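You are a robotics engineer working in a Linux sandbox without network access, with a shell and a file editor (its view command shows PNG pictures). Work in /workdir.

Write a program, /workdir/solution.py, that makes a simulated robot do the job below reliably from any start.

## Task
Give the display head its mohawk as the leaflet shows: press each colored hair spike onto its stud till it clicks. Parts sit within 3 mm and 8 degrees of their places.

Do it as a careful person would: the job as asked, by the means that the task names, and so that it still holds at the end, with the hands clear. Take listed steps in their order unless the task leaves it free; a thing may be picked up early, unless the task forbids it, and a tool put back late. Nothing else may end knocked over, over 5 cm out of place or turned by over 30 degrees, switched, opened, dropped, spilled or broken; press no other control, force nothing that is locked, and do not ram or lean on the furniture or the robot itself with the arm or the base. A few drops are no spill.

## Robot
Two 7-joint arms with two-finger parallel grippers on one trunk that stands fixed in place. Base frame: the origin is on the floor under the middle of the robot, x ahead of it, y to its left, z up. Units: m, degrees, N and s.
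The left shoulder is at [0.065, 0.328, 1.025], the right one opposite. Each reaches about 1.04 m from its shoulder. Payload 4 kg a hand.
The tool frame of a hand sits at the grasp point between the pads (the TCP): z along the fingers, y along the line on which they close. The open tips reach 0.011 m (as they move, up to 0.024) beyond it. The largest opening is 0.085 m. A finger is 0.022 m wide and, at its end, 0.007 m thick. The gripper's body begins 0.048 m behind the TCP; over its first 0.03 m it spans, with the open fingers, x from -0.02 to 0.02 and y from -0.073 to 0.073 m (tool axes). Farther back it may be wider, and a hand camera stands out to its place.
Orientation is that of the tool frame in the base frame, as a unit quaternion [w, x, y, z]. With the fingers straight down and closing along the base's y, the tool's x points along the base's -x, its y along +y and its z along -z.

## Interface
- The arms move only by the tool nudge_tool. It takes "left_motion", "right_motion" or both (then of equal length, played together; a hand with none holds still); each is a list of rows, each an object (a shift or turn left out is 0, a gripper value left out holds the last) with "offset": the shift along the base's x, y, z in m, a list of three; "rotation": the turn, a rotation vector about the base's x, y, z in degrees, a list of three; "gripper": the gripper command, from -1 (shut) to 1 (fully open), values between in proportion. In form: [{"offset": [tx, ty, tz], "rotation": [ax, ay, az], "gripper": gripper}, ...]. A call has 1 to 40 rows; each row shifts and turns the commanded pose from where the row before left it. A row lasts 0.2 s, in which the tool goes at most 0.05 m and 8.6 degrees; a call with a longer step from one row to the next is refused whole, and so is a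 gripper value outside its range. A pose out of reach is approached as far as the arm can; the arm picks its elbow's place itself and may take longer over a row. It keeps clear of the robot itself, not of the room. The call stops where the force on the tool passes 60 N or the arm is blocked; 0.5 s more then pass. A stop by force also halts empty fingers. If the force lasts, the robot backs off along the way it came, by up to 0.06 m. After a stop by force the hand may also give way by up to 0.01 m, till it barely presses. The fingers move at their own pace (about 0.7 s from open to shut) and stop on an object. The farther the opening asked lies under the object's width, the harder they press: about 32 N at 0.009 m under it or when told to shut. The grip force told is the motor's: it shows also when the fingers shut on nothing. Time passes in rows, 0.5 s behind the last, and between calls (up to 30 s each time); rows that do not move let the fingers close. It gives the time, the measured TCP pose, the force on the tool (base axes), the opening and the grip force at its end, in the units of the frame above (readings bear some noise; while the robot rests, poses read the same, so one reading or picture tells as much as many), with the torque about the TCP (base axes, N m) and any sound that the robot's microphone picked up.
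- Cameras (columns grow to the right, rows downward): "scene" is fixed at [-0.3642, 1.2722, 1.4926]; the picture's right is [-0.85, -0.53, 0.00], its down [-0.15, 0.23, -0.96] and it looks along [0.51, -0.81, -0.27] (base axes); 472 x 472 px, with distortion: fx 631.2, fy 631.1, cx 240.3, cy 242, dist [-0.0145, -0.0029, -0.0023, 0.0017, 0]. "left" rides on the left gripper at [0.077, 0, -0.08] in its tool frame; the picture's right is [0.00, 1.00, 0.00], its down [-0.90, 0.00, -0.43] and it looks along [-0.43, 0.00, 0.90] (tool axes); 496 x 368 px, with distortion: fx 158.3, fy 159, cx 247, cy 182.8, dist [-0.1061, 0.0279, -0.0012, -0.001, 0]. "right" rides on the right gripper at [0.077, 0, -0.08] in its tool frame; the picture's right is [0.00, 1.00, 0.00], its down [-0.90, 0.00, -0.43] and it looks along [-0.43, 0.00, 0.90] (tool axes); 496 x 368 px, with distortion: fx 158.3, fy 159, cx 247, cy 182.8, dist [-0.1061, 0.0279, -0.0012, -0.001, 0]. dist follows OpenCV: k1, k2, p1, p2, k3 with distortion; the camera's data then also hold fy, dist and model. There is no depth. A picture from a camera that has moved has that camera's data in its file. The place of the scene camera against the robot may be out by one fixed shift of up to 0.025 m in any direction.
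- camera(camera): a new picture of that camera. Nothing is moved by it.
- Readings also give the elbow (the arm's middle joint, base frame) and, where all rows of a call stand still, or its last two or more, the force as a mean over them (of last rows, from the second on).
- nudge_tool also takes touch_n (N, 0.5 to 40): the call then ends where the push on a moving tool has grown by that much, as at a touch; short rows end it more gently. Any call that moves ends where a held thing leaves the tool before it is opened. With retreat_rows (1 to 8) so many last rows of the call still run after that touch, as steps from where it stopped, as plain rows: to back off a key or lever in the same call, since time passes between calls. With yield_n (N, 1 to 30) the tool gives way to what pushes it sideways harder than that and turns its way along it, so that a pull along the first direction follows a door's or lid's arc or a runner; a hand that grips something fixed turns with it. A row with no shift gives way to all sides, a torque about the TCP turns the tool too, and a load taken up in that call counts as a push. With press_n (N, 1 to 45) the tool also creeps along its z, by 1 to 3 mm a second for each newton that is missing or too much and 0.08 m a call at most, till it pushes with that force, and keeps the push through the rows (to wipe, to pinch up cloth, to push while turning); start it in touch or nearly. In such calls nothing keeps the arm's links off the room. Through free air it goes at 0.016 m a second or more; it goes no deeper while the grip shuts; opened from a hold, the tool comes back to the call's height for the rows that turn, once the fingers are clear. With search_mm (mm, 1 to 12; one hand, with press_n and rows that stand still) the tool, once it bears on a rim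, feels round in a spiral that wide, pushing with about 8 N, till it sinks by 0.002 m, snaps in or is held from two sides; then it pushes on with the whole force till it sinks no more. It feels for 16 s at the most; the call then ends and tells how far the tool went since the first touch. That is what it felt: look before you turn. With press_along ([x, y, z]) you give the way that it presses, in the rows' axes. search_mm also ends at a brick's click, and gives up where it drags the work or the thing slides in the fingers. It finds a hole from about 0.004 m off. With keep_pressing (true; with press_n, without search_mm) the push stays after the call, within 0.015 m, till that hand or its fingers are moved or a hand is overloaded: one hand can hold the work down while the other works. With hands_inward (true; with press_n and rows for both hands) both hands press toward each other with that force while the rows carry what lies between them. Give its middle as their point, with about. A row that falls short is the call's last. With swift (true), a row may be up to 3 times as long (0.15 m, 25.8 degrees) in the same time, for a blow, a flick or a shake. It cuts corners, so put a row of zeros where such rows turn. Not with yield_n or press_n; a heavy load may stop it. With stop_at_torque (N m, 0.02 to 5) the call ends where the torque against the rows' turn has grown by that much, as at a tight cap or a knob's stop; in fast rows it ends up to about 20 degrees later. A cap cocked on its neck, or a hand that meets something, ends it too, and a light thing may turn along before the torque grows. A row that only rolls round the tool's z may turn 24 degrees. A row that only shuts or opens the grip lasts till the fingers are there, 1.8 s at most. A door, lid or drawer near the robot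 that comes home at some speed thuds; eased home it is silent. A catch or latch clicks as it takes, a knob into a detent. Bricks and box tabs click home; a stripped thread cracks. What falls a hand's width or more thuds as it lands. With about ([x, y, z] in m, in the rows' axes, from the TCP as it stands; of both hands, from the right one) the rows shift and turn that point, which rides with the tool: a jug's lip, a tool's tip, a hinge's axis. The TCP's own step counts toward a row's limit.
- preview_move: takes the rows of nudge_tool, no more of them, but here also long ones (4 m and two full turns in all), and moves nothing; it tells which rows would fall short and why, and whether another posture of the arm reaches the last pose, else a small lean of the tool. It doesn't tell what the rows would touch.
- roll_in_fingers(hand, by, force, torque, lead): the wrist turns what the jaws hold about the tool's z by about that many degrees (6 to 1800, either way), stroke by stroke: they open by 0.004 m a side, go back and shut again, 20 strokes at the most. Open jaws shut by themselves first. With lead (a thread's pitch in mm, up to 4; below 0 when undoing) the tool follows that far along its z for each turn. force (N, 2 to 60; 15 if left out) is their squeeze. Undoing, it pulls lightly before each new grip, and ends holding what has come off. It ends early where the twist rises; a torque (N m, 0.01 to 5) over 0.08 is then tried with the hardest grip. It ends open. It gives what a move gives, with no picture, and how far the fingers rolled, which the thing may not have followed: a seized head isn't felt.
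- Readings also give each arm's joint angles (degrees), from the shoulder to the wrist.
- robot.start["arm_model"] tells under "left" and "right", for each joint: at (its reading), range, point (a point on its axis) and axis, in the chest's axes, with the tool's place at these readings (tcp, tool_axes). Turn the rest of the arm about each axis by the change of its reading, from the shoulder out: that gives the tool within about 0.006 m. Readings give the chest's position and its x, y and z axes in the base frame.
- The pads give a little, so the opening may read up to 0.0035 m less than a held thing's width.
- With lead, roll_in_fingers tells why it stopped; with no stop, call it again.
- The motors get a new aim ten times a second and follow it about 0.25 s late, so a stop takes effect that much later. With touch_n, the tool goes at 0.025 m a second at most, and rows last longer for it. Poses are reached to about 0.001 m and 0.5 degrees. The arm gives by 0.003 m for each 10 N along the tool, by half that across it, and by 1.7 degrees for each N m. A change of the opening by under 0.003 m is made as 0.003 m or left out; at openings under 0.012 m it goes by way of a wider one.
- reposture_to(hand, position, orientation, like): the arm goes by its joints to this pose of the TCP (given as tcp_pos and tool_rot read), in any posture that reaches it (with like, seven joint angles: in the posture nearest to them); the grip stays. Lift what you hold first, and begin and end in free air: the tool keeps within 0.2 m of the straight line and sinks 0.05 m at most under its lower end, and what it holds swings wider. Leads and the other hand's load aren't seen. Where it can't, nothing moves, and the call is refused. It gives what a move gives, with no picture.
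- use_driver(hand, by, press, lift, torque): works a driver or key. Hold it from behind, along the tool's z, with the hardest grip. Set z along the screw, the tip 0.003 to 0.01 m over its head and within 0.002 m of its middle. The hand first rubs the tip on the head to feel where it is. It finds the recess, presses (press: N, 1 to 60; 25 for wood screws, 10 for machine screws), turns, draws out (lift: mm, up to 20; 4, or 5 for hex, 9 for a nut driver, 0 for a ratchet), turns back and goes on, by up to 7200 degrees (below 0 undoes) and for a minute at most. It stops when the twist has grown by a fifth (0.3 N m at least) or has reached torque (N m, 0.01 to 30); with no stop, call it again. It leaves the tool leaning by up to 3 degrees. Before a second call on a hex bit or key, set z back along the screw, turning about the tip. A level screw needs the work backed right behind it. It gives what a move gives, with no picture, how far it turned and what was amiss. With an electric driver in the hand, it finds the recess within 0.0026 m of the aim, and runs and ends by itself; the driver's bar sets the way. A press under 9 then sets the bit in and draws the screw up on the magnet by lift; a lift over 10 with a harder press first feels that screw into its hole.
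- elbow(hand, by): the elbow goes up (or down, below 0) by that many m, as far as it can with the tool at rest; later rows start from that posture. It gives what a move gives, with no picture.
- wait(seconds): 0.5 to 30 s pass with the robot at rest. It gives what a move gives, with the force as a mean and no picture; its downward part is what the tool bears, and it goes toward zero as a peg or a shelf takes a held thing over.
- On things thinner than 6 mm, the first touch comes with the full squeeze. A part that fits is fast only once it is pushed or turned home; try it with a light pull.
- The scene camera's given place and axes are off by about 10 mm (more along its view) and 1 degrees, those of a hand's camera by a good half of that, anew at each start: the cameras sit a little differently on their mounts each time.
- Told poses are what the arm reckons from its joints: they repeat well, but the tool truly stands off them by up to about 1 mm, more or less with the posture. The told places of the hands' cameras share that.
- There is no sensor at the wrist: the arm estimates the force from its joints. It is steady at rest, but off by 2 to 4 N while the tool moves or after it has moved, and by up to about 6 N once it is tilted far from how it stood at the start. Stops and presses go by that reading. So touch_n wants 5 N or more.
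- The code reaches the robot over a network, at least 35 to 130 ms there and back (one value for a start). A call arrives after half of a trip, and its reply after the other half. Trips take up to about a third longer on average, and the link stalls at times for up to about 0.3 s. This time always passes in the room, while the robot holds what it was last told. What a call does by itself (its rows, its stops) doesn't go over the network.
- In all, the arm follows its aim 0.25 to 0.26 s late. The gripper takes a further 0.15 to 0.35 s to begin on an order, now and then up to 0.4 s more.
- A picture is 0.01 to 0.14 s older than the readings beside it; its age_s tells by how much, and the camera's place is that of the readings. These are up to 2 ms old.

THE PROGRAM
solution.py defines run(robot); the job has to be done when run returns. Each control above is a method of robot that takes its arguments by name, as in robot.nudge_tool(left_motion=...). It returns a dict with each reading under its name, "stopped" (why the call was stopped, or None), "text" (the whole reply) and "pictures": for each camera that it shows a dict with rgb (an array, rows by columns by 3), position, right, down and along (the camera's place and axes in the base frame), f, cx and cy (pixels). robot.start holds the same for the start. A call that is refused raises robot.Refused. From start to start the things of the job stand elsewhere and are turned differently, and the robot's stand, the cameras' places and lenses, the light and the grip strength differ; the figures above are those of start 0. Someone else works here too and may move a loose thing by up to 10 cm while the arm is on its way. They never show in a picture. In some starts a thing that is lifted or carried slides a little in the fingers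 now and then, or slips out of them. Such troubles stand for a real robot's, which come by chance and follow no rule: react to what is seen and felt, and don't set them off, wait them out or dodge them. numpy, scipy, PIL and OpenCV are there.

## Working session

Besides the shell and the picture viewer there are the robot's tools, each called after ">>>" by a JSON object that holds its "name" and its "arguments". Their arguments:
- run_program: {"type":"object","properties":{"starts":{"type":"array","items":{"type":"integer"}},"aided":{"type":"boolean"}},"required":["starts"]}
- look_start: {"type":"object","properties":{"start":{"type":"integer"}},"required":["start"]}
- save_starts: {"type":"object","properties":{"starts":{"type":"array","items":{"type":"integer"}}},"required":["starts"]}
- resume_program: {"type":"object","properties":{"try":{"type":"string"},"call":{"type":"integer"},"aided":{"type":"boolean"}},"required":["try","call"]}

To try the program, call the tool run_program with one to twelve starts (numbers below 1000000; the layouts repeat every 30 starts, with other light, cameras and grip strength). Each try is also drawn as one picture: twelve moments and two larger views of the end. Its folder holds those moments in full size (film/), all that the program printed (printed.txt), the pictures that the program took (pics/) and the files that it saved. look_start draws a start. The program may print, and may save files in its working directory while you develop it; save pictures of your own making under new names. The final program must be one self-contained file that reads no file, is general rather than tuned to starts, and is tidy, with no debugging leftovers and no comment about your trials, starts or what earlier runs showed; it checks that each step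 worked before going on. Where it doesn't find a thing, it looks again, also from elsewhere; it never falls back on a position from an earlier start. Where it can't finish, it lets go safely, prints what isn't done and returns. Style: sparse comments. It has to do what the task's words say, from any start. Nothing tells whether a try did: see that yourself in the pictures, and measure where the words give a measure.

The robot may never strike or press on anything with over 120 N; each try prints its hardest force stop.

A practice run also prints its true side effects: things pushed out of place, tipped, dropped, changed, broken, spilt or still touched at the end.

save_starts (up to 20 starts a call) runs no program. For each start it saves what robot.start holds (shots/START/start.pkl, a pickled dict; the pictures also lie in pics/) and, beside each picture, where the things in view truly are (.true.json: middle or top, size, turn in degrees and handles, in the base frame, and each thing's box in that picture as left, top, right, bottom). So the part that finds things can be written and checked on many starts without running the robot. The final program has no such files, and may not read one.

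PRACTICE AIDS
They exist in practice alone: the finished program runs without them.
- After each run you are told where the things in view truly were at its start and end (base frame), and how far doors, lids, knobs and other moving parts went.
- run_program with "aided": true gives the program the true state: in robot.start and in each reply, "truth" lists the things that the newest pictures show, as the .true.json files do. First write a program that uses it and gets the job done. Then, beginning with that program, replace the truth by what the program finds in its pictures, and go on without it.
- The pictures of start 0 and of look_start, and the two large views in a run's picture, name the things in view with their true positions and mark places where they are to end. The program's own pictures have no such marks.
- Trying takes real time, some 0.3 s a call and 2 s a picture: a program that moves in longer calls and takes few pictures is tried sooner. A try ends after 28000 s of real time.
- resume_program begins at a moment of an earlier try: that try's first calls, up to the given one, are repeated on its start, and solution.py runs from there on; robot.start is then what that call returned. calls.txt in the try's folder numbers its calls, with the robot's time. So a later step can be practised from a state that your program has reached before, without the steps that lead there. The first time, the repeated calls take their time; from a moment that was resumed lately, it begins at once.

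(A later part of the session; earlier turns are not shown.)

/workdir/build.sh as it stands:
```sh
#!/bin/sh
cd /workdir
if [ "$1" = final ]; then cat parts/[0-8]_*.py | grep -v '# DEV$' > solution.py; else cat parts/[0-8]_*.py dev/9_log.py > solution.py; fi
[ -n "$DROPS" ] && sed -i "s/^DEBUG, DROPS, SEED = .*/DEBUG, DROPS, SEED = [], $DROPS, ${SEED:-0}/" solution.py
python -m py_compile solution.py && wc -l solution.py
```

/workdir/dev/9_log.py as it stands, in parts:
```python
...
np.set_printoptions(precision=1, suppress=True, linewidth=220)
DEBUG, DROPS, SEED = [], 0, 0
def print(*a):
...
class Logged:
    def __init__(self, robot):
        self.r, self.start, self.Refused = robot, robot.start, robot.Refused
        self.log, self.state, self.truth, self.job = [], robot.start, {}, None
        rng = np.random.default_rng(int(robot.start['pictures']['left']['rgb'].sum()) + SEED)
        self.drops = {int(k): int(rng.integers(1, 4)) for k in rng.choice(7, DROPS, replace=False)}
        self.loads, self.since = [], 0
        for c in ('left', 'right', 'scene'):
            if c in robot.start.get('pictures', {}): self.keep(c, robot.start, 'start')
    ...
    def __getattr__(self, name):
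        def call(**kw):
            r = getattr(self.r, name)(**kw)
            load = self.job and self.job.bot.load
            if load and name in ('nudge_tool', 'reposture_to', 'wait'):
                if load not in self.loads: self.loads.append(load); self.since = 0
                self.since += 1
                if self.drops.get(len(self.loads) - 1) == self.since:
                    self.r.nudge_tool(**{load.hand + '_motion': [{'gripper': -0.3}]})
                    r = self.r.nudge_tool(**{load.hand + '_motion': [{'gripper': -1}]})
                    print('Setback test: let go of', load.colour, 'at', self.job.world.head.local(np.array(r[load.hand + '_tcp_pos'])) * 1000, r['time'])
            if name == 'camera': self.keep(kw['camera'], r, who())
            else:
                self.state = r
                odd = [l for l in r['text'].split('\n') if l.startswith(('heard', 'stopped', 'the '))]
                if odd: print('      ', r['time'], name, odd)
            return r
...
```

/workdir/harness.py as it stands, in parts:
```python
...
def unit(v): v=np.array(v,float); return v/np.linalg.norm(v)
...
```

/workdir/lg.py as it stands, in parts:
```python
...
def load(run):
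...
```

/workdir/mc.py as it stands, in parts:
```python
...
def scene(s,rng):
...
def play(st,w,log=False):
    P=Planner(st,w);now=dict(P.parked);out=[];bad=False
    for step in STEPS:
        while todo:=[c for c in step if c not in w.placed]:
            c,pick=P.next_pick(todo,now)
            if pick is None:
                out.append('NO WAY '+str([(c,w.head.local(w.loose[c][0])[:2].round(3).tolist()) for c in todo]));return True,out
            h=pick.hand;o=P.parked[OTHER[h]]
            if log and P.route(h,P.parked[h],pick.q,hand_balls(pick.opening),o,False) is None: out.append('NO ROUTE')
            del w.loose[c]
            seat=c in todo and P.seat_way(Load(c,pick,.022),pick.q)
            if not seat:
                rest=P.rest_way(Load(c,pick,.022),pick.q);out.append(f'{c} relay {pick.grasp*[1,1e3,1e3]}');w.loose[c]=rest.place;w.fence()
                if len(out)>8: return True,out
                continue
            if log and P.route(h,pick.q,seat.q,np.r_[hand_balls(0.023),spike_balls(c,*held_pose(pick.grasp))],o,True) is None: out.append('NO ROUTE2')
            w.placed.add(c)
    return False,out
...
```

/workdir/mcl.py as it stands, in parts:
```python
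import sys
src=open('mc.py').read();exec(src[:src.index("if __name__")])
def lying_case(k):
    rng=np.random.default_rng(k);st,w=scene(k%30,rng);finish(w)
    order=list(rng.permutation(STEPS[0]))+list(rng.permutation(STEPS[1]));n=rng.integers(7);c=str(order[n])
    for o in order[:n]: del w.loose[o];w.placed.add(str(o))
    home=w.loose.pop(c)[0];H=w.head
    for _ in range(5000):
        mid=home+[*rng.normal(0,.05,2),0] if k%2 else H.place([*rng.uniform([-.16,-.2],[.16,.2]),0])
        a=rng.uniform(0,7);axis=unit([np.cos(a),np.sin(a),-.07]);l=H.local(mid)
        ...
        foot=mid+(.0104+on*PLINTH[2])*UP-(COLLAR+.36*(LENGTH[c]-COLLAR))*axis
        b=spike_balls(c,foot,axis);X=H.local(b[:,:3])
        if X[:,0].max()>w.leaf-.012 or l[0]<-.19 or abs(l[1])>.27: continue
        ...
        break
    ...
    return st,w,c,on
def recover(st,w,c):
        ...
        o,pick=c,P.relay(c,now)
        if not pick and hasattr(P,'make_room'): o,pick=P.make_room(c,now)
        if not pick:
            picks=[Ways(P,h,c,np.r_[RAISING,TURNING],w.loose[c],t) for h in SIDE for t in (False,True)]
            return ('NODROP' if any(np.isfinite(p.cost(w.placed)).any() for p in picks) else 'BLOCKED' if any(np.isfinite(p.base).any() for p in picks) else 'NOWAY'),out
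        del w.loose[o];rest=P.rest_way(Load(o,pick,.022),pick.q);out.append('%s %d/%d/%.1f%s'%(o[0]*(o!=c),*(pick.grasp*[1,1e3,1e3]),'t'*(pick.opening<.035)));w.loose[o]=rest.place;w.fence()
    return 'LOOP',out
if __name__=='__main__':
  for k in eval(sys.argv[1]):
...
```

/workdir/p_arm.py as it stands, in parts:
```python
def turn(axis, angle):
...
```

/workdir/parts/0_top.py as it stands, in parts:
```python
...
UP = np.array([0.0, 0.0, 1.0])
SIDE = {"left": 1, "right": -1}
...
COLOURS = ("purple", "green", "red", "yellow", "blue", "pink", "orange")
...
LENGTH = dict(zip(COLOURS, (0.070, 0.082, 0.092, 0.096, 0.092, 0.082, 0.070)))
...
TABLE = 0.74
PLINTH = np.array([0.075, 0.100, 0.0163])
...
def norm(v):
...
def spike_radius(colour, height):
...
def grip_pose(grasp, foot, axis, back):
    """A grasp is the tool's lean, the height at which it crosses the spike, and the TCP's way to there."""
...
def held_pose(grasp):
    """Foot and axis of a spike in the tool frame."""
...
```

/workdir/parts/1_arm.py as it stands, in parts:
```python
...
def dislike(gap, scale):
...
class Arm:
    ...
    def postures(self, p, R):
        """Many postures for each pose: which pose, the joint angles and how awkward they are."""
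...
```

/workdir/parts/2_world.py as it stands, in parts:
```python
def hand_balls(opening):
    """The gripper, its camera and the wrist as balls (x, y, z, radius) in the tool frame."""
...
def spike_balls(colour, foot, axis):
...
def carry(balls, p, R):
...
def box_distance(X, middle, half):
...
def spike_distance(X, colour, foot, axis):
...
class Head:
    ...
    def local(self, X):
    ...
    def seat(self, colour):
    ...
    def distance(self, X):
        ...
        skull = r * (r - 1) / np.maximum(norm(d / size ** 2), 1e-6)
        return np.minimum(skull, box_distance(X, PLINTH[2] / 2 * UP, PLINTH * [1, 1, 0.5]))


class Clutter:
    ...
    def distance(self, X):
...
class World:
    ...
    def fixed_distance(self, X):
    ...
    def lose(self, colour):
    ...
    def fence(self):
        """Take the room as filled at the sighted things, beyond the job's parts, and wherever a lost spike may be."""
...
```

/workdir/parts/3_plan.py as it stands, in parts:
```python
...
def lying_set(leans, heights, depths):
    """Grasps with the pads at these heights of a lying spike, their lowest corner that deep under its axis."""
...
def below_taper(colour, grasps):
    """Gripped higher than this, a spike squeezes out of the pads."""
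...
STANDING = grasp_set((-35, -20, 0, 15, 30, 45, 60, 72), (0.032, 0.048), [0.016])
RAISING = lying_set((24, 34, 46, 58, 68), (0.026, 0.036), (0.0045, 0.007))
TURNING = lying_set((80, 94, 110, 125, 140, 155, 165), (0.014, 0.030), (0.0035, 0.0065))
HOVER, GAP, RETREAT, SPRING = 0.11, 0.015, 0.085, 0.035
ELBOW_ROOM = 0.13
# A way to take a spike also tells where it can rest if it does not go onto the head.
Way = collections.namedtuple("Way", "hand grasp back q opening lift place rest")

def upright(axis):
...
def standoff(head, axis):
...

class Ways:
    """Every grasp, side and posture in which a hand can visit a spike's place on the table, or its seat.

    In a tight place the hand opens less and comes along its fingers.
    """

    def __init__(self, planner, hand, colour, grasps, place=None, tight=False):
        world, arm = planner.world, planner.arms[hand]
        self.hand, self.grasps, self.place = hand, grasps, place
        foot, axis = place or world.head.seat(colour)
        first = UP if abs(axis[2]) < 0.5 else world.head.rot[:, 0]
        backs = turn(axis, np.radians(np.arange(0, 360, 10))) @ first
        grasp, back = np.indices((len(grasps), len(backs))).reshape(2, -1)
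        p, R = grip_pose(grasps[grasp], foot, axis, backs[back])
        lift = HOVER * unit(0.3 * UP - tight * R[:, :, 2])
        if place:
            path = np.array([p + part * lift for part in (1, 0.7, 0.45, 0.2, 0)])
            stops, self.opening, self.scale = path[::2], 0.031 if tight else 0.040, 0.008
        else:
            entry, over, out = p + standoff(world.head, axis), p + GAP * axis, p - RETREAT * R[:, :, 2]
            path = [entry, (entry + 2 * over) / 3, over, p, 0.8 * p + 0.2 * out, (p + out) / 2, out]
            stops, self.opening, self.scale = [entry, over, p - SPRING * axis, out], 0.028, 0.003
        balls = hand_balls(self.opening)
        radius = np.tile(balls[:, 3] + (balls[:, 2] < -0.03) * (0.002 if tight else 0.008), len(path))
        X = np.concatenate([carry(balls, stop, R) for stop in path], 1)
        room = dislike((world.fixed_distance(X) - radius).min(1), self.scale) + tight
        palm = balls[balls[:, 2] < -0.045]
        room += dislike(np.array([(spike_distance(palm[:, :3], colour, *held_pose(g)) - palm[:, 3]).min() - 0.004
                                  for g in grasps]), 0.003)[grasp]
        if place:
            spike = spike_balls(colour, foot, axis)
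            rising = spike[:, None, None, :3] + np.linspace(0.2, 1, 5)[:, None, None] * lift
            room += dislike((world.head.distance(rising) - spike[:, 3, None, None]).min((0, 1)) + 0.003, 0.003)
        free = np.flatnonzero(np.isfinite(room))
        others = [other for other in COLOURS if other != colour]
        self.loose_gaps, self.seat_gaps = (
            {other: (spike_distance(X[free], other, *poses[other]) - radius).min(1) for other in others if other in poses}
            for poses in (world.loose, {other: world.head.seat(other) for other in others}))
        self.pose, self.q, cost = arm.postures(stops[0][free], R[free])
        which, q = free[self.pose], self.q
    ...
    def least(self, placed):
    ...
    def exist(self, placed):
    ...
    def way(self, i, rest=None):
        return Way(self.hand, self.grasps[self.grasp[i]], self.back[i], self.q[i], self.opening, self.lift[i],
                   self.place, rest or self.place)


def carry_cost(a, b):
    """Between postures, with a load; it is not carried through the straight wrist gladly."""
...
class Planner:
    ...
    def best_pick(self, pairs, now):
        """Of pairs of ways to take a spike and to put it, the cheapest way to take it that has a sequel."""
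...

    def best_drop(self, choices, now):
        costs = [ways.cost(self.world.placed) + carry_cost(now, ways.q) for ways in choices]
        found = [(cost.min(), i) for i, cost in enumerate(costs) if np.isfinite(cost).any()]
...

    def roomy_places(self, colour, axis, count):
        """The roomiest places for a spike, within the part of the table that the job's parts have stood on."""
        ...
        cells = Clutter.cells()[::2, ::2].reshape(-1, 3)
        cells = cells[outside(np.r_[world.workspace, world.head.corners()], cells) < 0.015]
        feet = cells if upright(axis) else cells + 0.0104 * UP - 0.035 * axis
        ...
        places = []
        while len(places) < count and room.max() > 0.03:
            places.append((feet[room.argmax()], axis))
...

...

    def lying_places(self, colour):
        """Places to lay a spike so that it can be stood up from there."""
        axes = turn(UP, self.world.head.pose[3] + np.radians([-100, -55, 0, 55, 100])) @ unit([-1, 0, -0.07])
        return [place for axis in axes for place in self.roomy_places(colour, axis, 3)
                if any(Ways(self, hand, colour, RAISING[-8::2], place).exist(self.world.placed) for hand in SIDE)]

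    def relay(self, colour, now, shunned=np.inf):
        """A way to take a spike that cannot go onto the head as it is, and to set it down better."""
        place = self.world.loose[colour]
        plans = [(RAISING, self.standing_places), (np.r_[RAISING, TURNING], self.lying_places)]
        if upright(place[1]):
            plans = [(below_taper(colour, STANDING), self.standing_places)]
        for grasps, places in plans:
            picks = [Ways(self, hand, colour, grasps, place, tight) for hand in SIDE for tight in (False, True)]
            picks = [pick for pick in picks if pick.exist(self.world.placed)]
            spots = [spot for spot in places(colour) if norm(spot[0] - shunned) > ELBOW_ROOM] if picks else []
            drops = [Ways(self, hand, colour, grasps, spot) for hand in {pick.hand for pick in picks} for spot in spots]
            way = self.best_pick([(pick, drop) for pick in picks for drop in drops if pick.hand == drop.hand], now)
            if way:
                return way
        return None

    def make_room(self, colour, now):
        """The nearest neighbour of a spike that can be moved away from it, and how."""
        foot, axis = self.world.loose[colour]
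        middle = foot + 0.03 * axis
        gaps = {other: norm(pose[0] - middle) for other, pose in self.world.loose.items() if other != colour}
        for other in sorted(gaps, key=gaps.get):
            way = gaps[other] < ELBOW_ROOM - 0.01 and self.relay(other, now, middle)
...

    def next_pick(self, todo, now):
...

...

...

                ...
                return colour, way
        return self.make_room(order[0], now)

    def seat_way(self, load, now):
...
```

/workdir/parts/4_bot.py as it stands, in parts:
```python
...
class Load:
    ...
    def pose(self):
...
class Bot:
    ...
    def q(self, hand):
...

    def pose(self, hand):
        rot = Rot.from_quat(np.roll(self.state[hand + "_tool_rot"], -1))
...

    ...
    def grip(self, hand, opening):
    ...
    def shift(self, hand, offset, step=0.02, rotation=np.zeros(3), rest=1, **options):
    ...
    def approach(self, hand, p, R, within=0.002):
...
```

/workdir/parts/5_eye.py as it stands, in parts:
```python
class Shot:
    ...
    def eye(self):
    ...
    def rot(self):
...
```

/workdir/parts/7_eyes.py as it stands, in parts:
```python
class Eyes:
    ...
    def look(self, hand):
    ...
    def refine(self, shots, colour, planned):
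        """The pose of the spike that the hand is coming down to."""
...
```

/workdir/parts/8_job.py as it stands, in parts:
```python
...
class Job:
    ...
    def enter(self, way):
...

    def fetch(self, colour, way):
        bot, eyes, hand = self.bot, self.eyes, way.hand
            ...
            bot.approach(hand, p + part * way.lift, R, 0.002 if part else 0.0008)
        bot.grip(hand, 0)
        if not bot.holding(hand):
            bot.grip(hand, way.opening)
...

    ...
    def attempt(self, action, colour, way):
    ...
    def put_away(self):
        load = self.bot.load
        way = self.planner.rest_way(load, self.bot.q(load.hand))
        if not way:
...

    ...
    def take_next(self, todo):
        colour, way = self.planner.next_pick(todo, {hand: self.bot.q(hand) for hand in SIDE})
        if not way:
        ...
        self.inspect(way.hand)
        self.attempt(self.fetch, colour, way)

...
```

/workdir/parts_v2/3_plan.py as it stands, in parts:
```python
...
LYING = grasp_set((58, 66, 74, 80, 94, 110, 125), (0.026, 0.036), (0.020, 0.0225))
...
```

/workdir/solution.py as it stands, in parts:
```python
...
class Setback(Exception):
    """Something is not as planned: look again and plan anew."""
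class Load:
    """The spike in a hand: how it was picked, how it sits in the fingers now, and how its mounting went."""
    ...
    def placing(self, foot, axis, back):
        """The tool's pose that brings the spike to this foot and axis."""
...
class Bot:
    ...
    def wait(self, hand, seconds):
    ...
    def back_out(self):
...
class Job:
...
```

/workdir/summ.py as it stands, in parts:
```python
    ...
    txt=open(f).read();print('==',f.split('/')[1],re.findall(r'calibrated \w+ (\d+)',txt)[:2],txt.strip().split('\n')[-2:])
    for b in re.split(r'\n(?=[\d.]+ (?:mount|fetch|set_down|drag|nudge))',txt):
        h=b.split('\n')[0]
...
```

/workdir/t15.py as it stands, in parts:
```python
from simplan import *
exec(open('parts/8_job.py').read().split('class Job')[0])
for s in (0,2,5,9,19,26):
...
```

```bash
cd /workdir && cat > ed.py <<'EOF'
def sub(f, a, b, n=1):
    s=open(f).read(); assert s.count(a)>=1, (f,a); assert n==0 or s.count(a)==n, (f,a,s.count(a)); open(f,'w').write(s.replace(a,b))
def between(f, a, b, new):
    s=open(f).read(); i=s.index(a); j=s.index(b,i) if b else len(s); open(f,'w').write(s[:i]+new+s[j:])
EOF
python - <<'EOF'
from ed import *
f='parts/3_plan.py'
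between(f, "    def lying_places(self", "    def make_room", '''    def lying_places(self, colour):
        axes = turn(UP, self.world.head.pose[3] + np.radians(np.arange(0, 360, 45))) @ unit([1, 0, -0.07])
        return [place for axis in axes for place in self.roomy_places(colour, axis, 3)]

    def raising_places(self, colour):
        """Places to lay a spike so that it can be stood up from there."""
        return [place for place in self.lying_places(colour) if place[1] @ self.world.head.rot[:, 0] < 0.1
                and any(Ways(self, hand, colour, RAISING[-8::2], place).exist(self.world.placed) for hand in SIDE)]

    def relay(self, colour, now, shunned=np.inf):
        """A way to take a spike that cannot go onto the head as it is, and to set it down better."""
        place = self.world.loose[colour]
        plans = [(RAISING, self.standing_places), (LYING, self.raising_places), (LYING, self.lying_places)]
        if upright(place[1]):
            plans = [(below_taper(colour, STANDING), self.standing_places)]
        for grasps, places in plans:
            picks = [Ways(self, hand, colour, grasps, place, tight) for hand in SIDE for tight in (False, True)]
            grasps = grasps[np.isfinite([pick.least(self.world.placed) for pick in picks]).any(0)]
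            if len(grasps):
                spots = [spot for spot in places(colour) if norm(spot[0] - shunned) > ELBOW_ROOM]
                picks, drops = ([Ways(self, hand, colour, grasps, spot, tight) for hand in SIDE for spot in some
                                 for tight in (False, True)] for some in ([place], spots))
                way = self.best_pick([(pick, drop) for pick in picks for drop in drops if pick.hand == drop.hand], now)
                if way:
                    return way
        return None

''')
sub(f, "TURNING = lying_set((80, 94, 110, 125, 140, 155, 165), (0.014, 0.030), (0.0035, 0.0065))", "LYING = np.r_[RAISING, lying_set((80, 94, 110, 125, 140, 155, 165), (0.014, 0.030), (0.0035, 0.0065))]")
sub('mcl.py', "np.r_[RAISING,TURNING]", "LYING")
sub('mcl.py', "        b=spike_balls(c,foot,axis);X=", """        if k>=100:
            j,sg=[(0,-1),(0,1),(1,1),(1,-1),(1,1),(1,-1)][rng.integers(6)];n=np.eye(3)[j]*sg;t=np.eye(3)[1-j];e=n*PLINTH[j]+t*rng.uniform(-1,1)*PLINTH[1-j];on=False
            if k%2: axis=unit(t*rng.choice([-1,1])+n*rng.uniform(-.2,.1)-.07*UP);foot=e+n*rng.uniform(.011,.018)+.0104*UP-.035*axis
            else:
                a=rng.uniform(-1,1);d=-n*np.cos(a)+t*np.sin(a);r=rng.uniform(.6,.95)*LENGTH[c];axis=unit(d*r+UP*(.0163+spike_radius(c,r)-.0117));foot=e-d*r+.0117*UP
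            foot,axis=H.place(foot),H.rot@axis;l=H.local(foot)
        b=spike_balls(c,foot,axis);X=""")
EOF
./build.sh; export OMP_NUM_THREADS=1; (timeout 570 python mcl.py "[22,24,44,52,58,69]+list(range(100,140,2))" > tmp/mc_a.txt 2>&1 &) ; timeout 570 python mcl.py "range(101,150,2)" > tmp/mc_b.txt 2>&1; sleep 20; cat tmp/mc_a.txt tmp/mc_b.txt | cut -c1-150
```

```text
1628 solution.py
22 blue [33. 57.] [ 0.64 -0.77] plinth leaf 148 NODROP [] 7
24 blue [ 34. -59.] [0.68 0.73] plinth leaf 122 NODROP [] 7
44 yellow [ 36. -92.] [0.96 0.27] plinth leaf 111 NODROP [] 7
52 orange [145.  15.] [-0.07 -0.99]  leaf 160 ok [' 140/27/31.7t', ' 110/15/21.1', ' 58/30/22.6'] 20
58 purple [-50. -52.] [0.99 0.1 ] plinth leaf 120 LOOP [' 155/35/39.3t', ' 110/15/21.1', ' 110/15/21.1', ' 110/15/21.1', ' 110/15/21.1', ' 110/15/21.1
69 purple [  74. -246.] [0.49 0.87]  leaf 159 LOOP [' 110/15/21.1', ' 110/15/21.1', ' 110/15/21.1', ' 110/15/21.1', ' 110/15/21.1', ' 110/15/21.1', ' 
100 pink [  1. 131.] [-0.11 -0.98]  leaf 233 ok [' 110/31/21.1t', ' 58/30/22.6'] 10
102 blue [96. 63.] [-0.65 -0.74]  leaf 148 NOWAY [] 3
104 pink [92. 17.] [-0.89  0.37]  leaf 147 NOWAY [] 4
106 pink [ 91. -96.] [-0.96 -0.01]  leaf 203 ok [' 58/30/22.6t'] 7
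108 pink [-99. -28.] [0.85 0.5 ]  leaf 155 ok [' 110/31/21.1t', ' 58/30/22.6'] 12
110 green [-90. -45.] [ 0.57 -0.8 ]  leaf 216 ok [' 58/30/22.6t'] 2
112 purple [-20. 114.] [ 0.69 -0.69]  leaf 135 ok [' 110/15/21.1t', ' 58/30/22.6'] 10
114 orange [ -50. -122.] [-0.55  0.83]  leaf 141 ok [' 68/34/20.9'] 5
116 yellow [  82. -146.] [-0.19  0.97]  leaf 177 ok [' 110/31/21.1', ' 58/30/22.6'] 11
118 green [109.  81.] [-0.87 -0.48]  leaf 152 NOWAY [] 4
120 blue [  20. -135.] [0.32 0.94]  leaf 210 ok [' 125/36/23.8t', ' 58/30/22.6'] 11
122 green [ -12. -122.] [-0.46  0.86]  leaf 146 ok [' 58/28/25.6t'] 2
124 pink [ 97. -27.] [-0.79 -0.59]  leaf 193 ok [' 58/18/25.6t'] 2
126 red [  67. -152.] [0.12 0.99]  leaf 161 ok [' 110/15/21.1t', ' 58/30/22.6'] 10
128 orange [ -22. -120.] [0.33 0.93]  leaf 213 ok [' 110/31/21.1t', ' 58/30/22.6'] 9
130 pink [ -9. 127.] [-0.49 -0.86]  leaf 214 ok [' 68/34/20.9t'] 3
132 pink [-96. -16.] [0.87 0.44]  leaf 147 ok [' 110/31/21.1t', ' 58/30/22.6'] 12
134 yellow [-110.  -21.] [ 0.81 -0.57]  leaf 153 ok [' 58/28/25.6t'] 3
136 red [  27. -144.] [-0.05  0.99]  leaf 161 ok [' 110/31/21.1t', ' 68/30/23.6'] 7
101 purple [-93. -42.] [ 0.02 -1.  ]  leaf 177 NOWAY ['p 30/46/16.0'] 13
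103 yellow [ -25. -116.] [1.   0.06]  leaf 175 ok [' 125/23/27.4', ' 58/30/22.6'] 8
105 orange [ 17. 116.] [1.   0.02]  leaf 137 NOWAY ['y 45/48/16.0', 'b 45/32/16.0'] 26
107 green [ -32. -117.] [-1.   -0.06]  leaf 139 NOWAY ['p 30/32/16.0'] 13
109 blue [-70. 116.] [ 0.99 -0.09]  leaf 203 ok [' 140/27/31.7', ' 58/30/22.6'] 14
111 purple [ -68. -115.] [1.   0.03]  leaf 151 ok [' 94/14/21.3', ' 68/34/20.9'] 13
113 yellow [ 36. 112.] [-1.    0.04]  leaf 138 NOWAY ['b 45/32/16.0'] 11
115 yellow [93. 25.] [ 0.02 -1.  ]  leaf 198 NOWAY [] 4
117 orange [  73. -114.] [-0.99  0.08]  leaf 198 ok [' 94/14/21.3', ' 58/30/22.6'] 9
119 pink [  18. -112.] [-1.    0.05]  leaf 153 NOWAY [] 3
121 orange [ 40. 115.] [-1.   -0.01]  leaf 137 NOWAY [] 4
123 orange [ 91. -63.] [-0.19 -0.98]  leaf 184 NOWAY [] 3
125 pink [ 72. 114.] [ 0.99 -0.15]  leaf 168 NOWAY ['y 60/32/16.0'] 11
127 orange [-87.  35.] [-0.04 -1.  ]  leaf 120 NOWAY [] 4
129 blue [  56. -112.] [-0.99  0.15]  leaf 149 NOWAY [] 4
131 purple [ 87. -10.] [-0.01  1.  ]  leaf 162 NOWAY [] 4
133 purple [ 11. 117.] [-1.    0.07]  leaf 208 NOWAY ['b 30/32/16.0', 'y 30/32/16.0'] 18
135 red [-19. 116.] [-0.99  0.08]  leaf 132 NOWAY ['y 30/48/16.0t', 'b 30/48/16.0', 'o 45/32/16.0'] 28
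137 red [  -6. -111.] [-0.98  0.17]  leaf 149 NOWAY ['p 45/32/16.0'] 14
139 purple [ 54. 113.] [-0.99 -0.08]  leaf 196 NOWAY ['y 45/32/16.0', 'o 45/32/16.0'] 20
141 blue [90. 34.] [-0.13 -0.99]  leaf 180 NOWAY ['y 45/32/16.0'] 14
143 blue [  41. -114.] [-0.99  0.15]  leaf 155 ok [' 94/14/21.3', ' 68/34/20.9t'] 6
145 blue [-89.  99.] [0.06 1.  ]  leaf 193 ok [' 80/13/22.4', ' 58/30/22.6'] 9
147 blue [-90.  80.] [ 0.08 -0.99]  leaf 204 ok [' 94/14/21.3', ' 58/30/22.6'] 11
149 green [-52. 114.] [ 1.   -0.04]  leaf 109 ok [' 110/20/24.3', ' 58/30/22.6'] 10
```

```bash
cd /workdir && export OMP_NUM_THREADS=1; cat > t25.py <<'EOF'
src=open('mcl.py').read();exec(src[:src.rindex("if __name__")])
A=[]
for s in range(30):
    st,w=scene(s,np.random.default_rng(0));A+=[w.head.local(p[0]) for p in w.loose.values()]
A=np.array(A);print(A.min(0)*1000,A.max(0)*1000,np.abs(A[:,1]).min())
for k in (58,69,44):
    st,w,c,on=lying_case(k);P=Planner(st,w)
    print(k,w.head.pose,{o:(w.head.local(p[0])[:2]*1000).round().tolist() for o,p in w.loose.items()})
    print([((w.head.local(f+.035*a)[:2]*1000).round().tolist(),(a@w.head.rot)[:2].round(1).tolist()) for f,a in P.lying_places(c)])
    print('raising',[((w.head.local(f+.035*a)[:2]*1000).round().tolist(),(a@w.head.rot)[:2].round(1).tolist()) for f,a in P.raising_places(c)])
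EOF
python t25.py
```

```text
[-136.71 -245.07    0.  ] [149.29 262.65   0.  ] 0.01392941619971609
58 [ 0.66 -0.15  0.74 -0.14] {'green': [36.0, 154.0], 'red': [58.0, -230.0], 'yellow': [-69.0, 194.0], 'blue': [-22.0, 171.0], 'pink': [-35.0, -204.0], 'orange': [-14.0, 263.0], 'purple': [-84.0, -56.0]}
[([24.0, -148.0], [1.0, 0.0]), ([-58.0, -139.0], [1.0, 0.0]), ([13.0, 214.0], [1.0, 0.0]), ([46.0, -165.0], [0.7, 0.7]), ([-55.0, -159.0], [0.7, 0.7]), ([27.0, -168.0], [-0.0, 1.0]), ([7.0, -171.0], [-0.7, 0.7]), ([24.0, -148.0], [-1.0, 0.0]), ([-58.0, -139.0], [-1.0, 0.0]), ([13.0, 214.0], [-1.0, 0.0]), ([46.0, -165.0], [-0.7, -0.7]), ([-55.0, -159.0], [-0.7, -0.7]), ([12.0, -210.0], [-0.0, -1.0]), ([-16.0, -154.0], [0.7, -0.7])]
raising [([-58.0, -139.0], [-1.0, 0.0])]
69 [0.66 0.08 0.74 0.17] {'green': [88.0, 138.0], 'red': [-10.0, -157.0], 'yellow': [-3.0, 159.0], 'blue': [-79.0, 178.0], 'pink': [-99.0, -137.0], 'orange': [8.0, 210.0], 'purple': [56.0, -276.0]}
[([74.0, -136.0], [1.0, -0.0]), ([-82.0, 135.0], [1.0, -0.0]), ([47.0, -172.0], [0.7, 0.7]), ([47.0, -172.0], [0.0, 1.0]), ([74.0, -136.0], [-1.0, 0.0]), ([-82.0, 135.0], [-1.0, 0.0]), ([47.0, -172.0], [-0.7, -0.7]), ([47.0, -172.0], [-0.0, -1.0]), ([50.0, -152.0], [0.7, -0.7])]
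raising [([-82.0, 135.0], [-1.0, 0.0]), ([47.0, -172.0], [-0.0, -1.0])]
44 [ 0.65 -0.05  0.74  0.02] {'blue': [-92.0, 155.0], 'pink': [-26.0, -208.0], 'yellow': [2.0, -101.0]}
[([-137.0, -171.0], [1.0, -0.0]), ([-11.0, 187.0], [1.0, -0.0]), ([-57.0, -152.0], [1.0, -0.0]), ([-97.0, -191.0], [0.7, 0.7]), ([-11.0, 167.0], [0.7, 0.7]), ([-137.0, -171.0], [0.0, 1.0]), ([-136.0, -91.0], [0.0, 1.0]), ([-31.0, 188.0], [0.0, 1.0]), ([-137.0, -171.0], [-0.7, 0.7]), ([-50.0, 228.0], [-0.7, 0.7]), ([9.0, 187.0], [-0.7, 0.7]), ([-137.0, -171.0], [-1.0, 0.0]), ([-50.0, 228.0], [-1.0, 0.0]), ([29.0, 167.0], [-1.0, 0.0]), ([-137.0, -171.0], [-0.7, -0.7]), ([10.0, 207.0], [-0.7, -0.7]), ([-136.0, -91.0], [-0.7, -0.7]), ([-137.0, -171.0], [-0.0, -1.0]), ([-136.0, -91.0], [-0.0, -1.0]), ([-30.0, 208.0], [-0.0, -1.0]), ([-50.0, 228.0], [0.7, -0.7]), ([-136.0, -131.0], [0.7, -0.7]), ([9.0, 187.0], [0.7, -0.7])]
raising [([-137.0, -171.0], [0.0, 1.0]), ([-136.0, -91.0], [0.0, 1.0]), ([-31.0, 188.0], [0.0, 1.0]), ([-137.0, -171.0], [-0.7, 0.7]), ([-50.0, 228.0], [-0.7, 0.7]), ([9.0, 187.0], [-0.7, 0.7]), ([-137.0, -171.0], [-1.0, 0.0]), ([-50.0, 228.0], [-1.0, 0.0]), ([-137.0, -171.0], [-0.7, -0.7]), ([-136.0, -91.0], [-0.7, -0.7]), ([-137.0, -171.0], [-0.0, -1.0]), ([-136.0, -91.0], [-0.0, -1.0])]
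```

```bash
cd /workdir && python - <<'EOF'
from ed import *
f='parts/2_world.py'
sub(f, """        return np.minimum(skull, box_distance(X, PLINTH[2] / 2 * UP, PLINTH * [1, 1, 0.5]))
""", """        neck = np.maximum(norm(X[..., :2]) - 0.036, d[..., 2])
        return np.min([skull, neck, box_distance(X, PLINTH[2] / 2 * UP, PLINTH * [1, 1, 0.5])], 0)
""")
f='parts/3_plan.py'
between(f, "class Ways:", "        free = np.flatnonzero", '''class Ways:
    """Every grasp, side and posture in which a hand can visit a spike's place on the table, or its seat.

    In a tight place the hand opens less and comes along its fingers. For a push it stays shut.
    """

    def __init__(self, planner, hand, colour, grasps, place=None, tight=False, push=None):
        world, arm = planner.world, planner.arms[hand]
        self.hand, self.grasps, self.place, self.push = hand, grasps, place, push
        foot, axis = place or world.head.seat(colour)
        first = UP if abs(axis[2]) < 0.5 else world.head.rot[:, 0]
        backs = turn(axis, np.radians(np.arange(0, 360, 10))) @ first
        grasp, back = np.indices((len(grasps), len(backs))).reshape(2, -1)
        p, R = grip_pose(grasps[grasp], foot, axis, backs[back])
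        lift = HOVER * unit(0.3 * UP - tight * R[:, :, 2])
        if place:
            path = [p + part * lift for part in (1, 0.7, 0.45, 0.2, 0)]
            self.opening, self.scale = 0.031 if tight else 0.040, 0.008
            if push is not None:
                path, self.opening = path + [p + part * push for part in (0.25, 0.5, 0.75, 1)], 0
            stops = path[::2]
        else:
            entry, over, out = p + standoff(world.head, axis), p + GAP * axis, p - RETREAT * R[:, :, 2]
            path = [entry, (entry + 2 * over) / 3, over, p, 0.8 * p + 0.2 * out, (p + out) / 2, out]
            stops, self.opening, self.scale = [entry, over, p - SPRING * axis, out], 0.028, 0.003
        balls = hand_balls(self.opening)
        radius = np.tile(balls[:, 3] + (balls[:, 2] < -0.03) * (0.002 if tight else 0.008), len(path))
        X = np.concatenate([carry(balls, stop, R) for stop in path], 1)
        room = dislike((world.fixed_distance(X) - radius).min(1), self.scale) + tight
        palm = balls[balls[:, 2] < -0.045] if push is None else balls
        room += dislike(np.array([(spike_distance(palm[:, :3], colour, *held_pose(g)) - palm[:, 3]).min() - 0.004
                                  for g in grasps]), 0.003)[grasp]
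        if place and push is None:
            spike = spike_balls(colour, foot, axis)
            rising = spike[:, None, None, :3] + np.linspace(0.2, 1, 5)[:, None, None] * lift
            room += dislike((world.head.distance(rising) - spike[:, 3, None, None]).min((0, 1)) + 0.003, 0.003)
''')
between(f, "        others = [other for other in COLOURS", "        self.pose, self.q, cost", '''        self.loose_gaps, self.seat_gaps = (
            {other: (spike_distance(X[free], other, *poses[other]) - radius).min(1) for other in set(poses) - {colour}}
            for poses in (world.loose, {other: world.head.seat(other) for other in COLOURS}))
''')
sub(f, "self.place, rest or self.place)", "self.place, rest or self.place, self.push)")
sub(f, '"hand grasp back q opening lift place rest"', '"hand grasp back q opening lift place rest push"')
sub(f, "carry_cost(now, ways.q)", "carry_cost(now[ways.hand], ways.q)")
sub(f, "cells) < 0.015]", "cells) < 0.025]")
sub(f, "room.max() > 0.03:", "room.max() > 0.024:")
between(f, "    def lying_places(self", "    def relay(self", '''    def lying_places(self, colour):
        """Places to lay a spike so that it can be stood up from there."""
        axes = turn(UP, self.world.head.pose[3] + np.radians(np.arange(-90, 91, 30))) @ unit([-1, 0, -0.07])
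        return [place for axis in axes for place in self.roomy_places(colour, axis, 3)
                if any(Ways(self, hand, colour, RAISING[-8::2], place).exist(self.world.placed) for hand in SIDE)]

''')
sub(f, "[(RAISING, self.standing_places), (LYING, self.raising_places), (LYING, self.lying_places)]", "[(RAISING, self.standing_places), (LYING, self.lying_places)]")
sub(f, "    def make_room(self", '''    def shove(self, colour, now):
        """A way to push a spike that lies by the head lengthwise, until it is clear of it."""
        world = self.world
        foot, axis = place = world.loose[colour]
        body = spike_balls(colour, foot, axis)
        if upright(axis) or world.head.distance(body[2, :3]) > 0.028:
            return None
        wall = world.head.rot @ unit(np.round(axis @ world.head.rot / 1.4))
        ends, choices = ((1, -0.024), (-1, LENGTH[colour] + 0.024)), []
        for (sign, end), heading in itertools.product(ends, (unit(axis * [1, 1, 0]), wall)):
            pushes = np.arange(0, 0.2, 0.01)[:, None] * sign * heading
            pushes = pushes[:np.argmax(world.head.distance(body[2, :3] + pushes) > 0.032) + 1]
            X = body[:, :3] + pushes[:, None]
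            gaps = [spike_distance(X, other, *pose) for other, pose in world.loose.items() if other != colour]
            if len(pushes) > 1 and (np.min(gaps + [world.fixed_distance(X)], 0) - body[:, 3]).min() > -0.005:
                grasps = lying_set((25, 40, 60, 80, 100, 120, 140, 155), [end], (-0.002, 0.002))
                choices += [Ways(self, hand, colour, grasps, place, tight, pushes[-1] + 0.015 * sign * heading)
                            for hand in SIDE for tight in (False, True)]
        return self.best_drop(choices, now)

    def make_room(self''')
sub(f, """        return self.make_room(order[0], now)
""", """        way = self.shove(order[0], now)
        return (order[0], way) if way else self.make_room(order[0], now)
""")
sub(f, "best_drop", "best_way", 0)

f='parts/4_bot.py'
sub(f, "    def pose(self, hand):", """    def postures(self):
        return {hand: self.q(hand) for hand in SIDE}

    def pose(self, hand):""")
f='parts/8_job.py'
sub(f, "self.bot.q(load.hand))", "self.bot.postures())", 2)
sub(f, "{hand: self.bot.q(hand) for hand in SIDE}", "self.bot.postures()")
between(f, "    def fetch(self", "        bot.grip(hand, 0)\n", '''    def reach(self, colour, way):
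        """Down to a loose spike, looking at it anew on the way."""
        bot, eyes, hand, shots = self.bot, self.eyes, way.hand, []
        bot.grip(hand, way.opening)
        self.enter(way)
        for part in (0.45, 0, 0):
            shots.append(eyes.look(hand))
            p, R = grip_pose(way.grasp, *eyes.refine(shots, colour, way.place), way.back)
            bot.approach(hand, p + part * way.lift, R, 0.002 if part else 0.0008)

    def shove(self, colour, way):
        self.reach(colour, way)
        self.bot.way_out.append((way.hand, *self.bot.pose(way.hand)))
        self.world.lose(colour)
        self.bot.shift(way.hand, way.push, 0.003, touch_n=10)

    def fetch(self, colour, way):
        bot, eyes, hand = self.bot, self.eyes, way.hand
        self.reach(colour, way)
''')
sub(f, "self.attempt(self.fetch, colour, way)", "self.attempt(self.fetch if way.push is None else self.shove, colour, way)")
sub('mc.py', ",pick.q)", ",{h:pick.q})", 2)
between('mcl.py', "        if not pick and hasattr", "        if not pick:", """        if not pick:
            sh=P.shove(c,now)
            if sh:
                f,a=w.loose[c];f=f+sh.push-.015*unit(sh.push);f[2]=TABLE+.0104;w.loose[c]=f,unit([*unit(a[:2]),-.07]);w.fence();out.append('shove %d %d'%(sh.grasp[0],norm(sh.push)*1000));continue
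            o,pick=P.make_room(c,now)
""")
sub('mcl.py', ",pick.q)", ",{pick.hand:pick.q})")
sub('summ.py', "drag|nudge", "shove")
EOF
./build.sh; python lint.py; export OMP_NUM_THREADS=1; (timeout 570 python mcl.py "[0,2,4,18,20,22,24,42,44,52,58,67,68,69,72,76,102,104,118]" > tmp/mc_a.txt 2>&1 &) ; timeout 570 python mcl.py "[101,105,107,113,115,119,121,123,125,127,129,131,133,135,137,139,141]" > tmp/mc_b.txt 2>&1; sleep 5; cat tmp/mc_a.txt tmp/mc_b.txt | cut -c1-170
```

```text
1662 solution.py
undefined set()
unused {'INFO', '__getattr__', '_'}
long [(387, 126), (571, 128), (1107, 126), (1607, 155), (1624, 178), (1625, 214), (1631, 195), (1632, 130), (1633, 130), (1644, 153)]
0 orange [ -3. -65.] [-0.58  0.81] plinth leaf 200 NOWAY ['p 45/32/16.0'] 15
2 purple [ 53. -54.] [ 0.16 -0.98] plinth leaf 118 NOWAY [] 4
4 orange [92. 31.] [0.22 0.97]  leaf 201 NOWAY [] 4
18 blue [  35. -121.] [-0.9  -0.42]  leaf 132 ok ['shove 100 75', ' 58/28/25.6t'] 6
20 red [  24. -117.] [ 0.98 -0.19]  leaf 183 NOWAY ['p 30/32/16.0'] 18
22 blue [33. 57.] [ 0.64 -0.77] plinth leaf 148 NODROP [] 7
24 blue [ 34. -59.] [0.68 0.73] plinth leaf 122 NODROP [] 6
42 purple [24. 72.] [0.9  0.43] plinth leaf 179 NOWAY ['y 45/32/16.0'] 18
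44 yellow [ 36. -92.] [0.96 0.27] plinth leaf 111 NODROP [] 6
52 orange [145.  15.] [-0.07 -0.99]  leaf 160 NODROP [] 5
58 purple [-50. -52.] [0.99 0.1 ] plinth leaf 120 NODROP [] 8
67 blue [-22.  69.] [-0.91  0.42] plinth leaf 137 NOWAY [] 5
68 pink [-25.  51.] [0.72 0.69] plinth leaf 204 NOWAY [] 4
69 purple [  74. -246.] [0.49 0.87]  leaf 159 ok [' 94/30/21.3', ' 68/34/20.9'] 10
72 yellow [ 59. -12.] [-0.42 -0.9 ] plinth leaf 182 NOWAY [] 5
76 green [119. -93.] [ 0.49 -0.87]  leaf 195 NOWAY ['p 15/32/16.0'] 10
102 blue [96. 63.] [-0.65 -0.74]  leaf 148 NOWAY [] 5
104 pink [92. 17.] [-0.89  0.37]  leaf 147 NOWAY [] 4
118 green [109.  81.] [-0.87 -0.48]  leaf 152 NOWAY [] 3
101 purple [-93. -42.] [ 0.02 -1.  ]  leaf 177 ok ['p 30/46/16.0', 'shove 80 115', ' 68/30/23.6t'] 18
105 orange [ 17. 116.] [1.   0.02]  leaf 137 ok ['y 45/48/16.0', 'b 45/32/16.0', 'shove 120 125', 'b 45/32/16.0', ' 110/15/21.1', ' 58/30/22.6'] 52
107 green [ -32. -117.] [-1.   -0.06]  leaf 139 ok ['p 30/32/16.0', 'shove 60 95', ' 58/30/22.6'] 22
113 yellow [ 36. 112.] [-1.    0.04]  leaf 138 ok ['b 45/32/16.0', 'shove 80 164', ' 58/30/22.6'] 17
115 yellow [93. 25.] [ 0.02 -1.  ]  leaf 198 NOWAY [] 5
119 pink [  18. -112.] [-1.    0.05]  leaf 153 ok ['shove 60 155', ' 58/30/22.6'] 9
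121 orange [ 40. 115.] [-1.   -0.01]  leaf 137 ok ['shove 60 175', ' 58/30/22.6'] 9
123 orange [ 91. -63.] [-0.19 -0.98]  leaf 184 NOWAY [] 5
125 pink [ 72. 114.] [ 0.99 -0.15]  leaf 168 BLOCKED ['y 60/32/16.0', 'shove 140 55'] 17
127 orange [-87.  35.] [-0.04 -1.  ]  leaf 120 ok ['shove 60 105', ' 94/30/21.3', ' 58/30/22.6'] 20
129 blue [  56. -112.] [-0.99  0.15]  leaf 149 ok ['shove 60 185', ' 58/30/22.6'] 8
131 purple [ 87. -10.] [-0.01  1.  ]  leaf 162 NOWAY [] 5
133 purple [ 11. 117.] [-1.    0.07]  leaf 208 ok ['b 30/32/16.0', 'shove 60 134', ' 58/30/22.6'] 17
135 red [-19. 116.] [-0.99  0.08]  leaf 132 ok ['y 30/48/16.0t', 'b 30/48/16.0', 'o 30/32/16.0', 'shove 80 104', ' 94/30/21.3', ' 58/30/22.6'] 46
137 red [  -6. -111.] [-0.98  0.17]  leaf 149 ok ['p 45/32/16.0', 'shove 60 125', ' 58/30/22.6'] 21
139 purple [ 54. 113.] [-0.99 -0.08]  leaf 196 NOWAY ['y 45/32/16.0', 'o 45/32/16.0'] 24
141 blue [90. 34.] [-0.13 -0.99]  leaf 180 NOWAY ['y 45/32/16.0'] 17
```

```bash
cd /workdir && python - <<'EOF'
from ed import *
f='dev/9_log.py'
between(f, "        rng = np.random.default_rng(int(robot", "        for c in ('left'", "")
between(f, "            load = self.job and self.job.bot.load\n", "            if name == 'camera'", "")
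sub(f, "DEBUG, DROPS, SEED = [], 0, 0", "DEBUG = []")
open('dev/tests.py','w').write('''
real_fetch, RNG = Job.fetch, np.random.default_rng()
def fetch(self, colour, way):
    bot, world, hand, H = self.bot, self.world, way.hand, self.world.head
    mode = TESTS.pop(0) if TESTS and way.grasp[2] == 0.012 and colour not in TESTED else None
    if mode: TESTED.add(colour); print('Setback test:', mode, colour)
    if mode == 'tip':
        self.reach(colour, way)
        bot.shift(hand, (LENGTH[colour] - way.grasp[1] - RNG.uniform(0, .012)) * UP, 0.01)
        bot.grip(hand, 0); del world.loose[colour]; bot.load = Load(colour, way, 0.022)
        return bot.back_out()
    real_fetch(self, colour, way)
    if mode in ('wall', 'lean'):
        spots = []
        for j, sg in ((0, -1), (1, 1), (1, -1)) * 3:
            n, t = np.eye(3)[j] * sg, np.eye(3)[1 - j]; e = n * PLINTH[j] + t * RNG.uniform(-.5, .3) * PLINTH[1 - j]
            axis = t * RNG.choice([-1, 1]) if mode == 'wall' else unit(-n + t * RNG.uniform(-1, 1))
            foot = e + .028 * UP + (n * .014 - .035 * axis if mode == 'wall' else -.055 * axis)
            spots.append((H.place(foot + .012 * UP * (mode == 'wall')), H.rot @ axis))
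        w = self.planner.best_way([Ways(self.planner, hand, colour, way.grasp[None], s, True) for s in spots], bot.postures())
        if w:
            self.enter(w); bot.approach(hand, *bot.load.placing(*w.place, w.back))
        else: print('Setback test: no such way')
    if mode in ('drop', 'wall', 'lean'):
        bot.robot.nudge_tool(**{hand + '_motion': [{'gripper': -0.3}]})
        bot.wait(hand, 0.5); bot.load = None; world.lose(colour)
        raise Setback('let go')
Job.fetch, TESTED = fetch, set()
''')
open('build.sh','w').write('''#!/bin/sh
cd /workdir
if [ "$1" = final ]; then cat parts/[0-8]_*.py | grep -v '# DEV$' > solution.py; else cat parts/[0-8]_*.py dev/9_log.py > solution.py; fi
[ -n "$TESTS" ] && { echo "TESTS = '$TESTS'.split()"; cat dev/tests.py; } >> solution.py
python -m py_compile solution.py && wc -l solution.py
''')
EOF
TESTS="tip wall" ./build.sh; python lint.py | head -2
```

```text
1680 solution.py
undefined set()
unused {'__getattr__', 'INFO', '_'}
```

>>> {"name": "run_program", "arguments": {"starts": [10,11], "aided": true}}

```text
start 10: the program ran to its end; ended at 962 s after 482 calls; force stops 0; side effects: mohawk green on the floor; picture: runs/018_start10/film.png
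truly, at the start (base frame, m): display head middle [0.654, 0.094, 0.849], turned -77.0 degrees; purple hair spike middle [0.831, -0.009, 0.775], turned -55.0 degrees; green hair spike middle [0.541, 0.212, 0.781], turned -115.0 degrees; red hair spike middle [0.573, -0.093, 0.786], turned -81.0 degrees; yellow hair spike middle [0.644, 0.238, 0.788], turned -75.0 degrees; blue hair spike middle [0.521, 0.091, 0.786], turned -74.0 degrees; pink hair spike middle [0.651, -0.063, 0.781], turned -49.0 degrees; orange hair spike middle [0.581, 0.242, 0.775], turned -74.0 degrees; filter cap middle [0.55, 0.557, 0.901], turned -77.0 degrees; cracked fan middle [0.614, 0.408, 0.75], turned -77.0 degrees; cordless hairdryer middle [0.609, 0.571, 0.825], turned -77.0 degrees
truly, at the end (base frame, m): display head middle [0.654, 0.101, 0.849], turned -80.0 degrees; purple hair spike middle [0.637, 0.201, 0.95], turned -6.0 degrees; green hair spike middle [0.281, 0.157, 0.01], turned 138.0 degrees; red hair spike middle [0.573, -0.093, 0.786], turned -81.0 degrees; yellow hair spike middle [0.644, 0.238, 0.788], turned -75.0 degrees; blue hair spike middle [0.521, 0.091, 0.786], turned -74.0 degrees; pink hair spike middle [0.651, -0.063, 0.781], turned -49.0 degrees; orange hair spike middle [0.581, 0.242, 0.775], turned -74.0 degrees; filter cap middle [0.55, 0.557, 0.901], turned -77.0 degrees; cordless hairdryer middle [0.609, 0.571, 0.825], turned -77.0 degrees; scrap tray middle [0.54, 0.734, 0.754], turned -77.0 degrees
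Setback test: tip purple
Setback: the purple spike slid in the fingers
Setback test: wall green
Setback test: no such way
Setback: let go
Setback: not in sight: green
Setback: not in sight: green
Setback: not in sight: green
Setback: not in sight: green
Setback: not in sight: green
Not done: green, red, yellow, blue, pink, orange

start 11: the program ran to its end; ended at 1177 s after 595 calls; force stops 0; side effects: none; picture: runs/018_start11/film.png
truly, at the start (base frame, m): display head middle [0.627, -0.209, 0.849], turned -104.0 degrees; purple hair spike middle [0.668, -0.387, 0.775], turned -91.0 degrees; green hair spike middle [0.682, 0.033, 0.781], turned -91.0 degrees; red hair spike middle [0.481, -0.409, 0.786], turned -87.0 degrees; yellow hair spike middle [0.658, -0.045, 0.788], turned -99.0 degrees; blue hair spike middle [0.546, -0.031, 0.786], turned -94.0 degrees; pink hair spike middle [0.493, -0.253, 0.781], turned -140.0 degrees; orange hair spike middle [0.76, -0.039, 0.775], turned -117.0 degrees; filter cap middle [0.742, 0.252, 0.901], turned -104.0 degrees; cracked fan middle [0.732, 0.09, 0.75], turned -104.0 degrees; cordless hairdryer middle [0.801, 0.237, 0.825], turned -104.0 degrees
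truly, at the end (base frame, m): display head middle [0.674, -0.258, 0.849], turned -102.0 degrees; purple hair spike middle [0.695, -0.159, 0.95], turned -101.0 degrees; green hair spike middle [0.69, -0.183, 0.98], turned -16.0 degrees; red hair spike middle [0.683, -0.217, 1.002], turned 12.0 degrees; yellow hair spike middle [0.674, -0.258, 1.011], turned -98.0 degrees; blue hair spike middle [0.665, -0.298, 1.002], turned -115.0 degrees; pink hair spike middle [0.658, -0.332, 0.98], turned -154.0 degrees; orange hair spike middle [0.653, -0.356, 0.95], turned -176.0 degrees
Setback test: tip purple
Setback: the purple spike slid in the fingers
Setback test: wall green
Setback: let go
Done.
```

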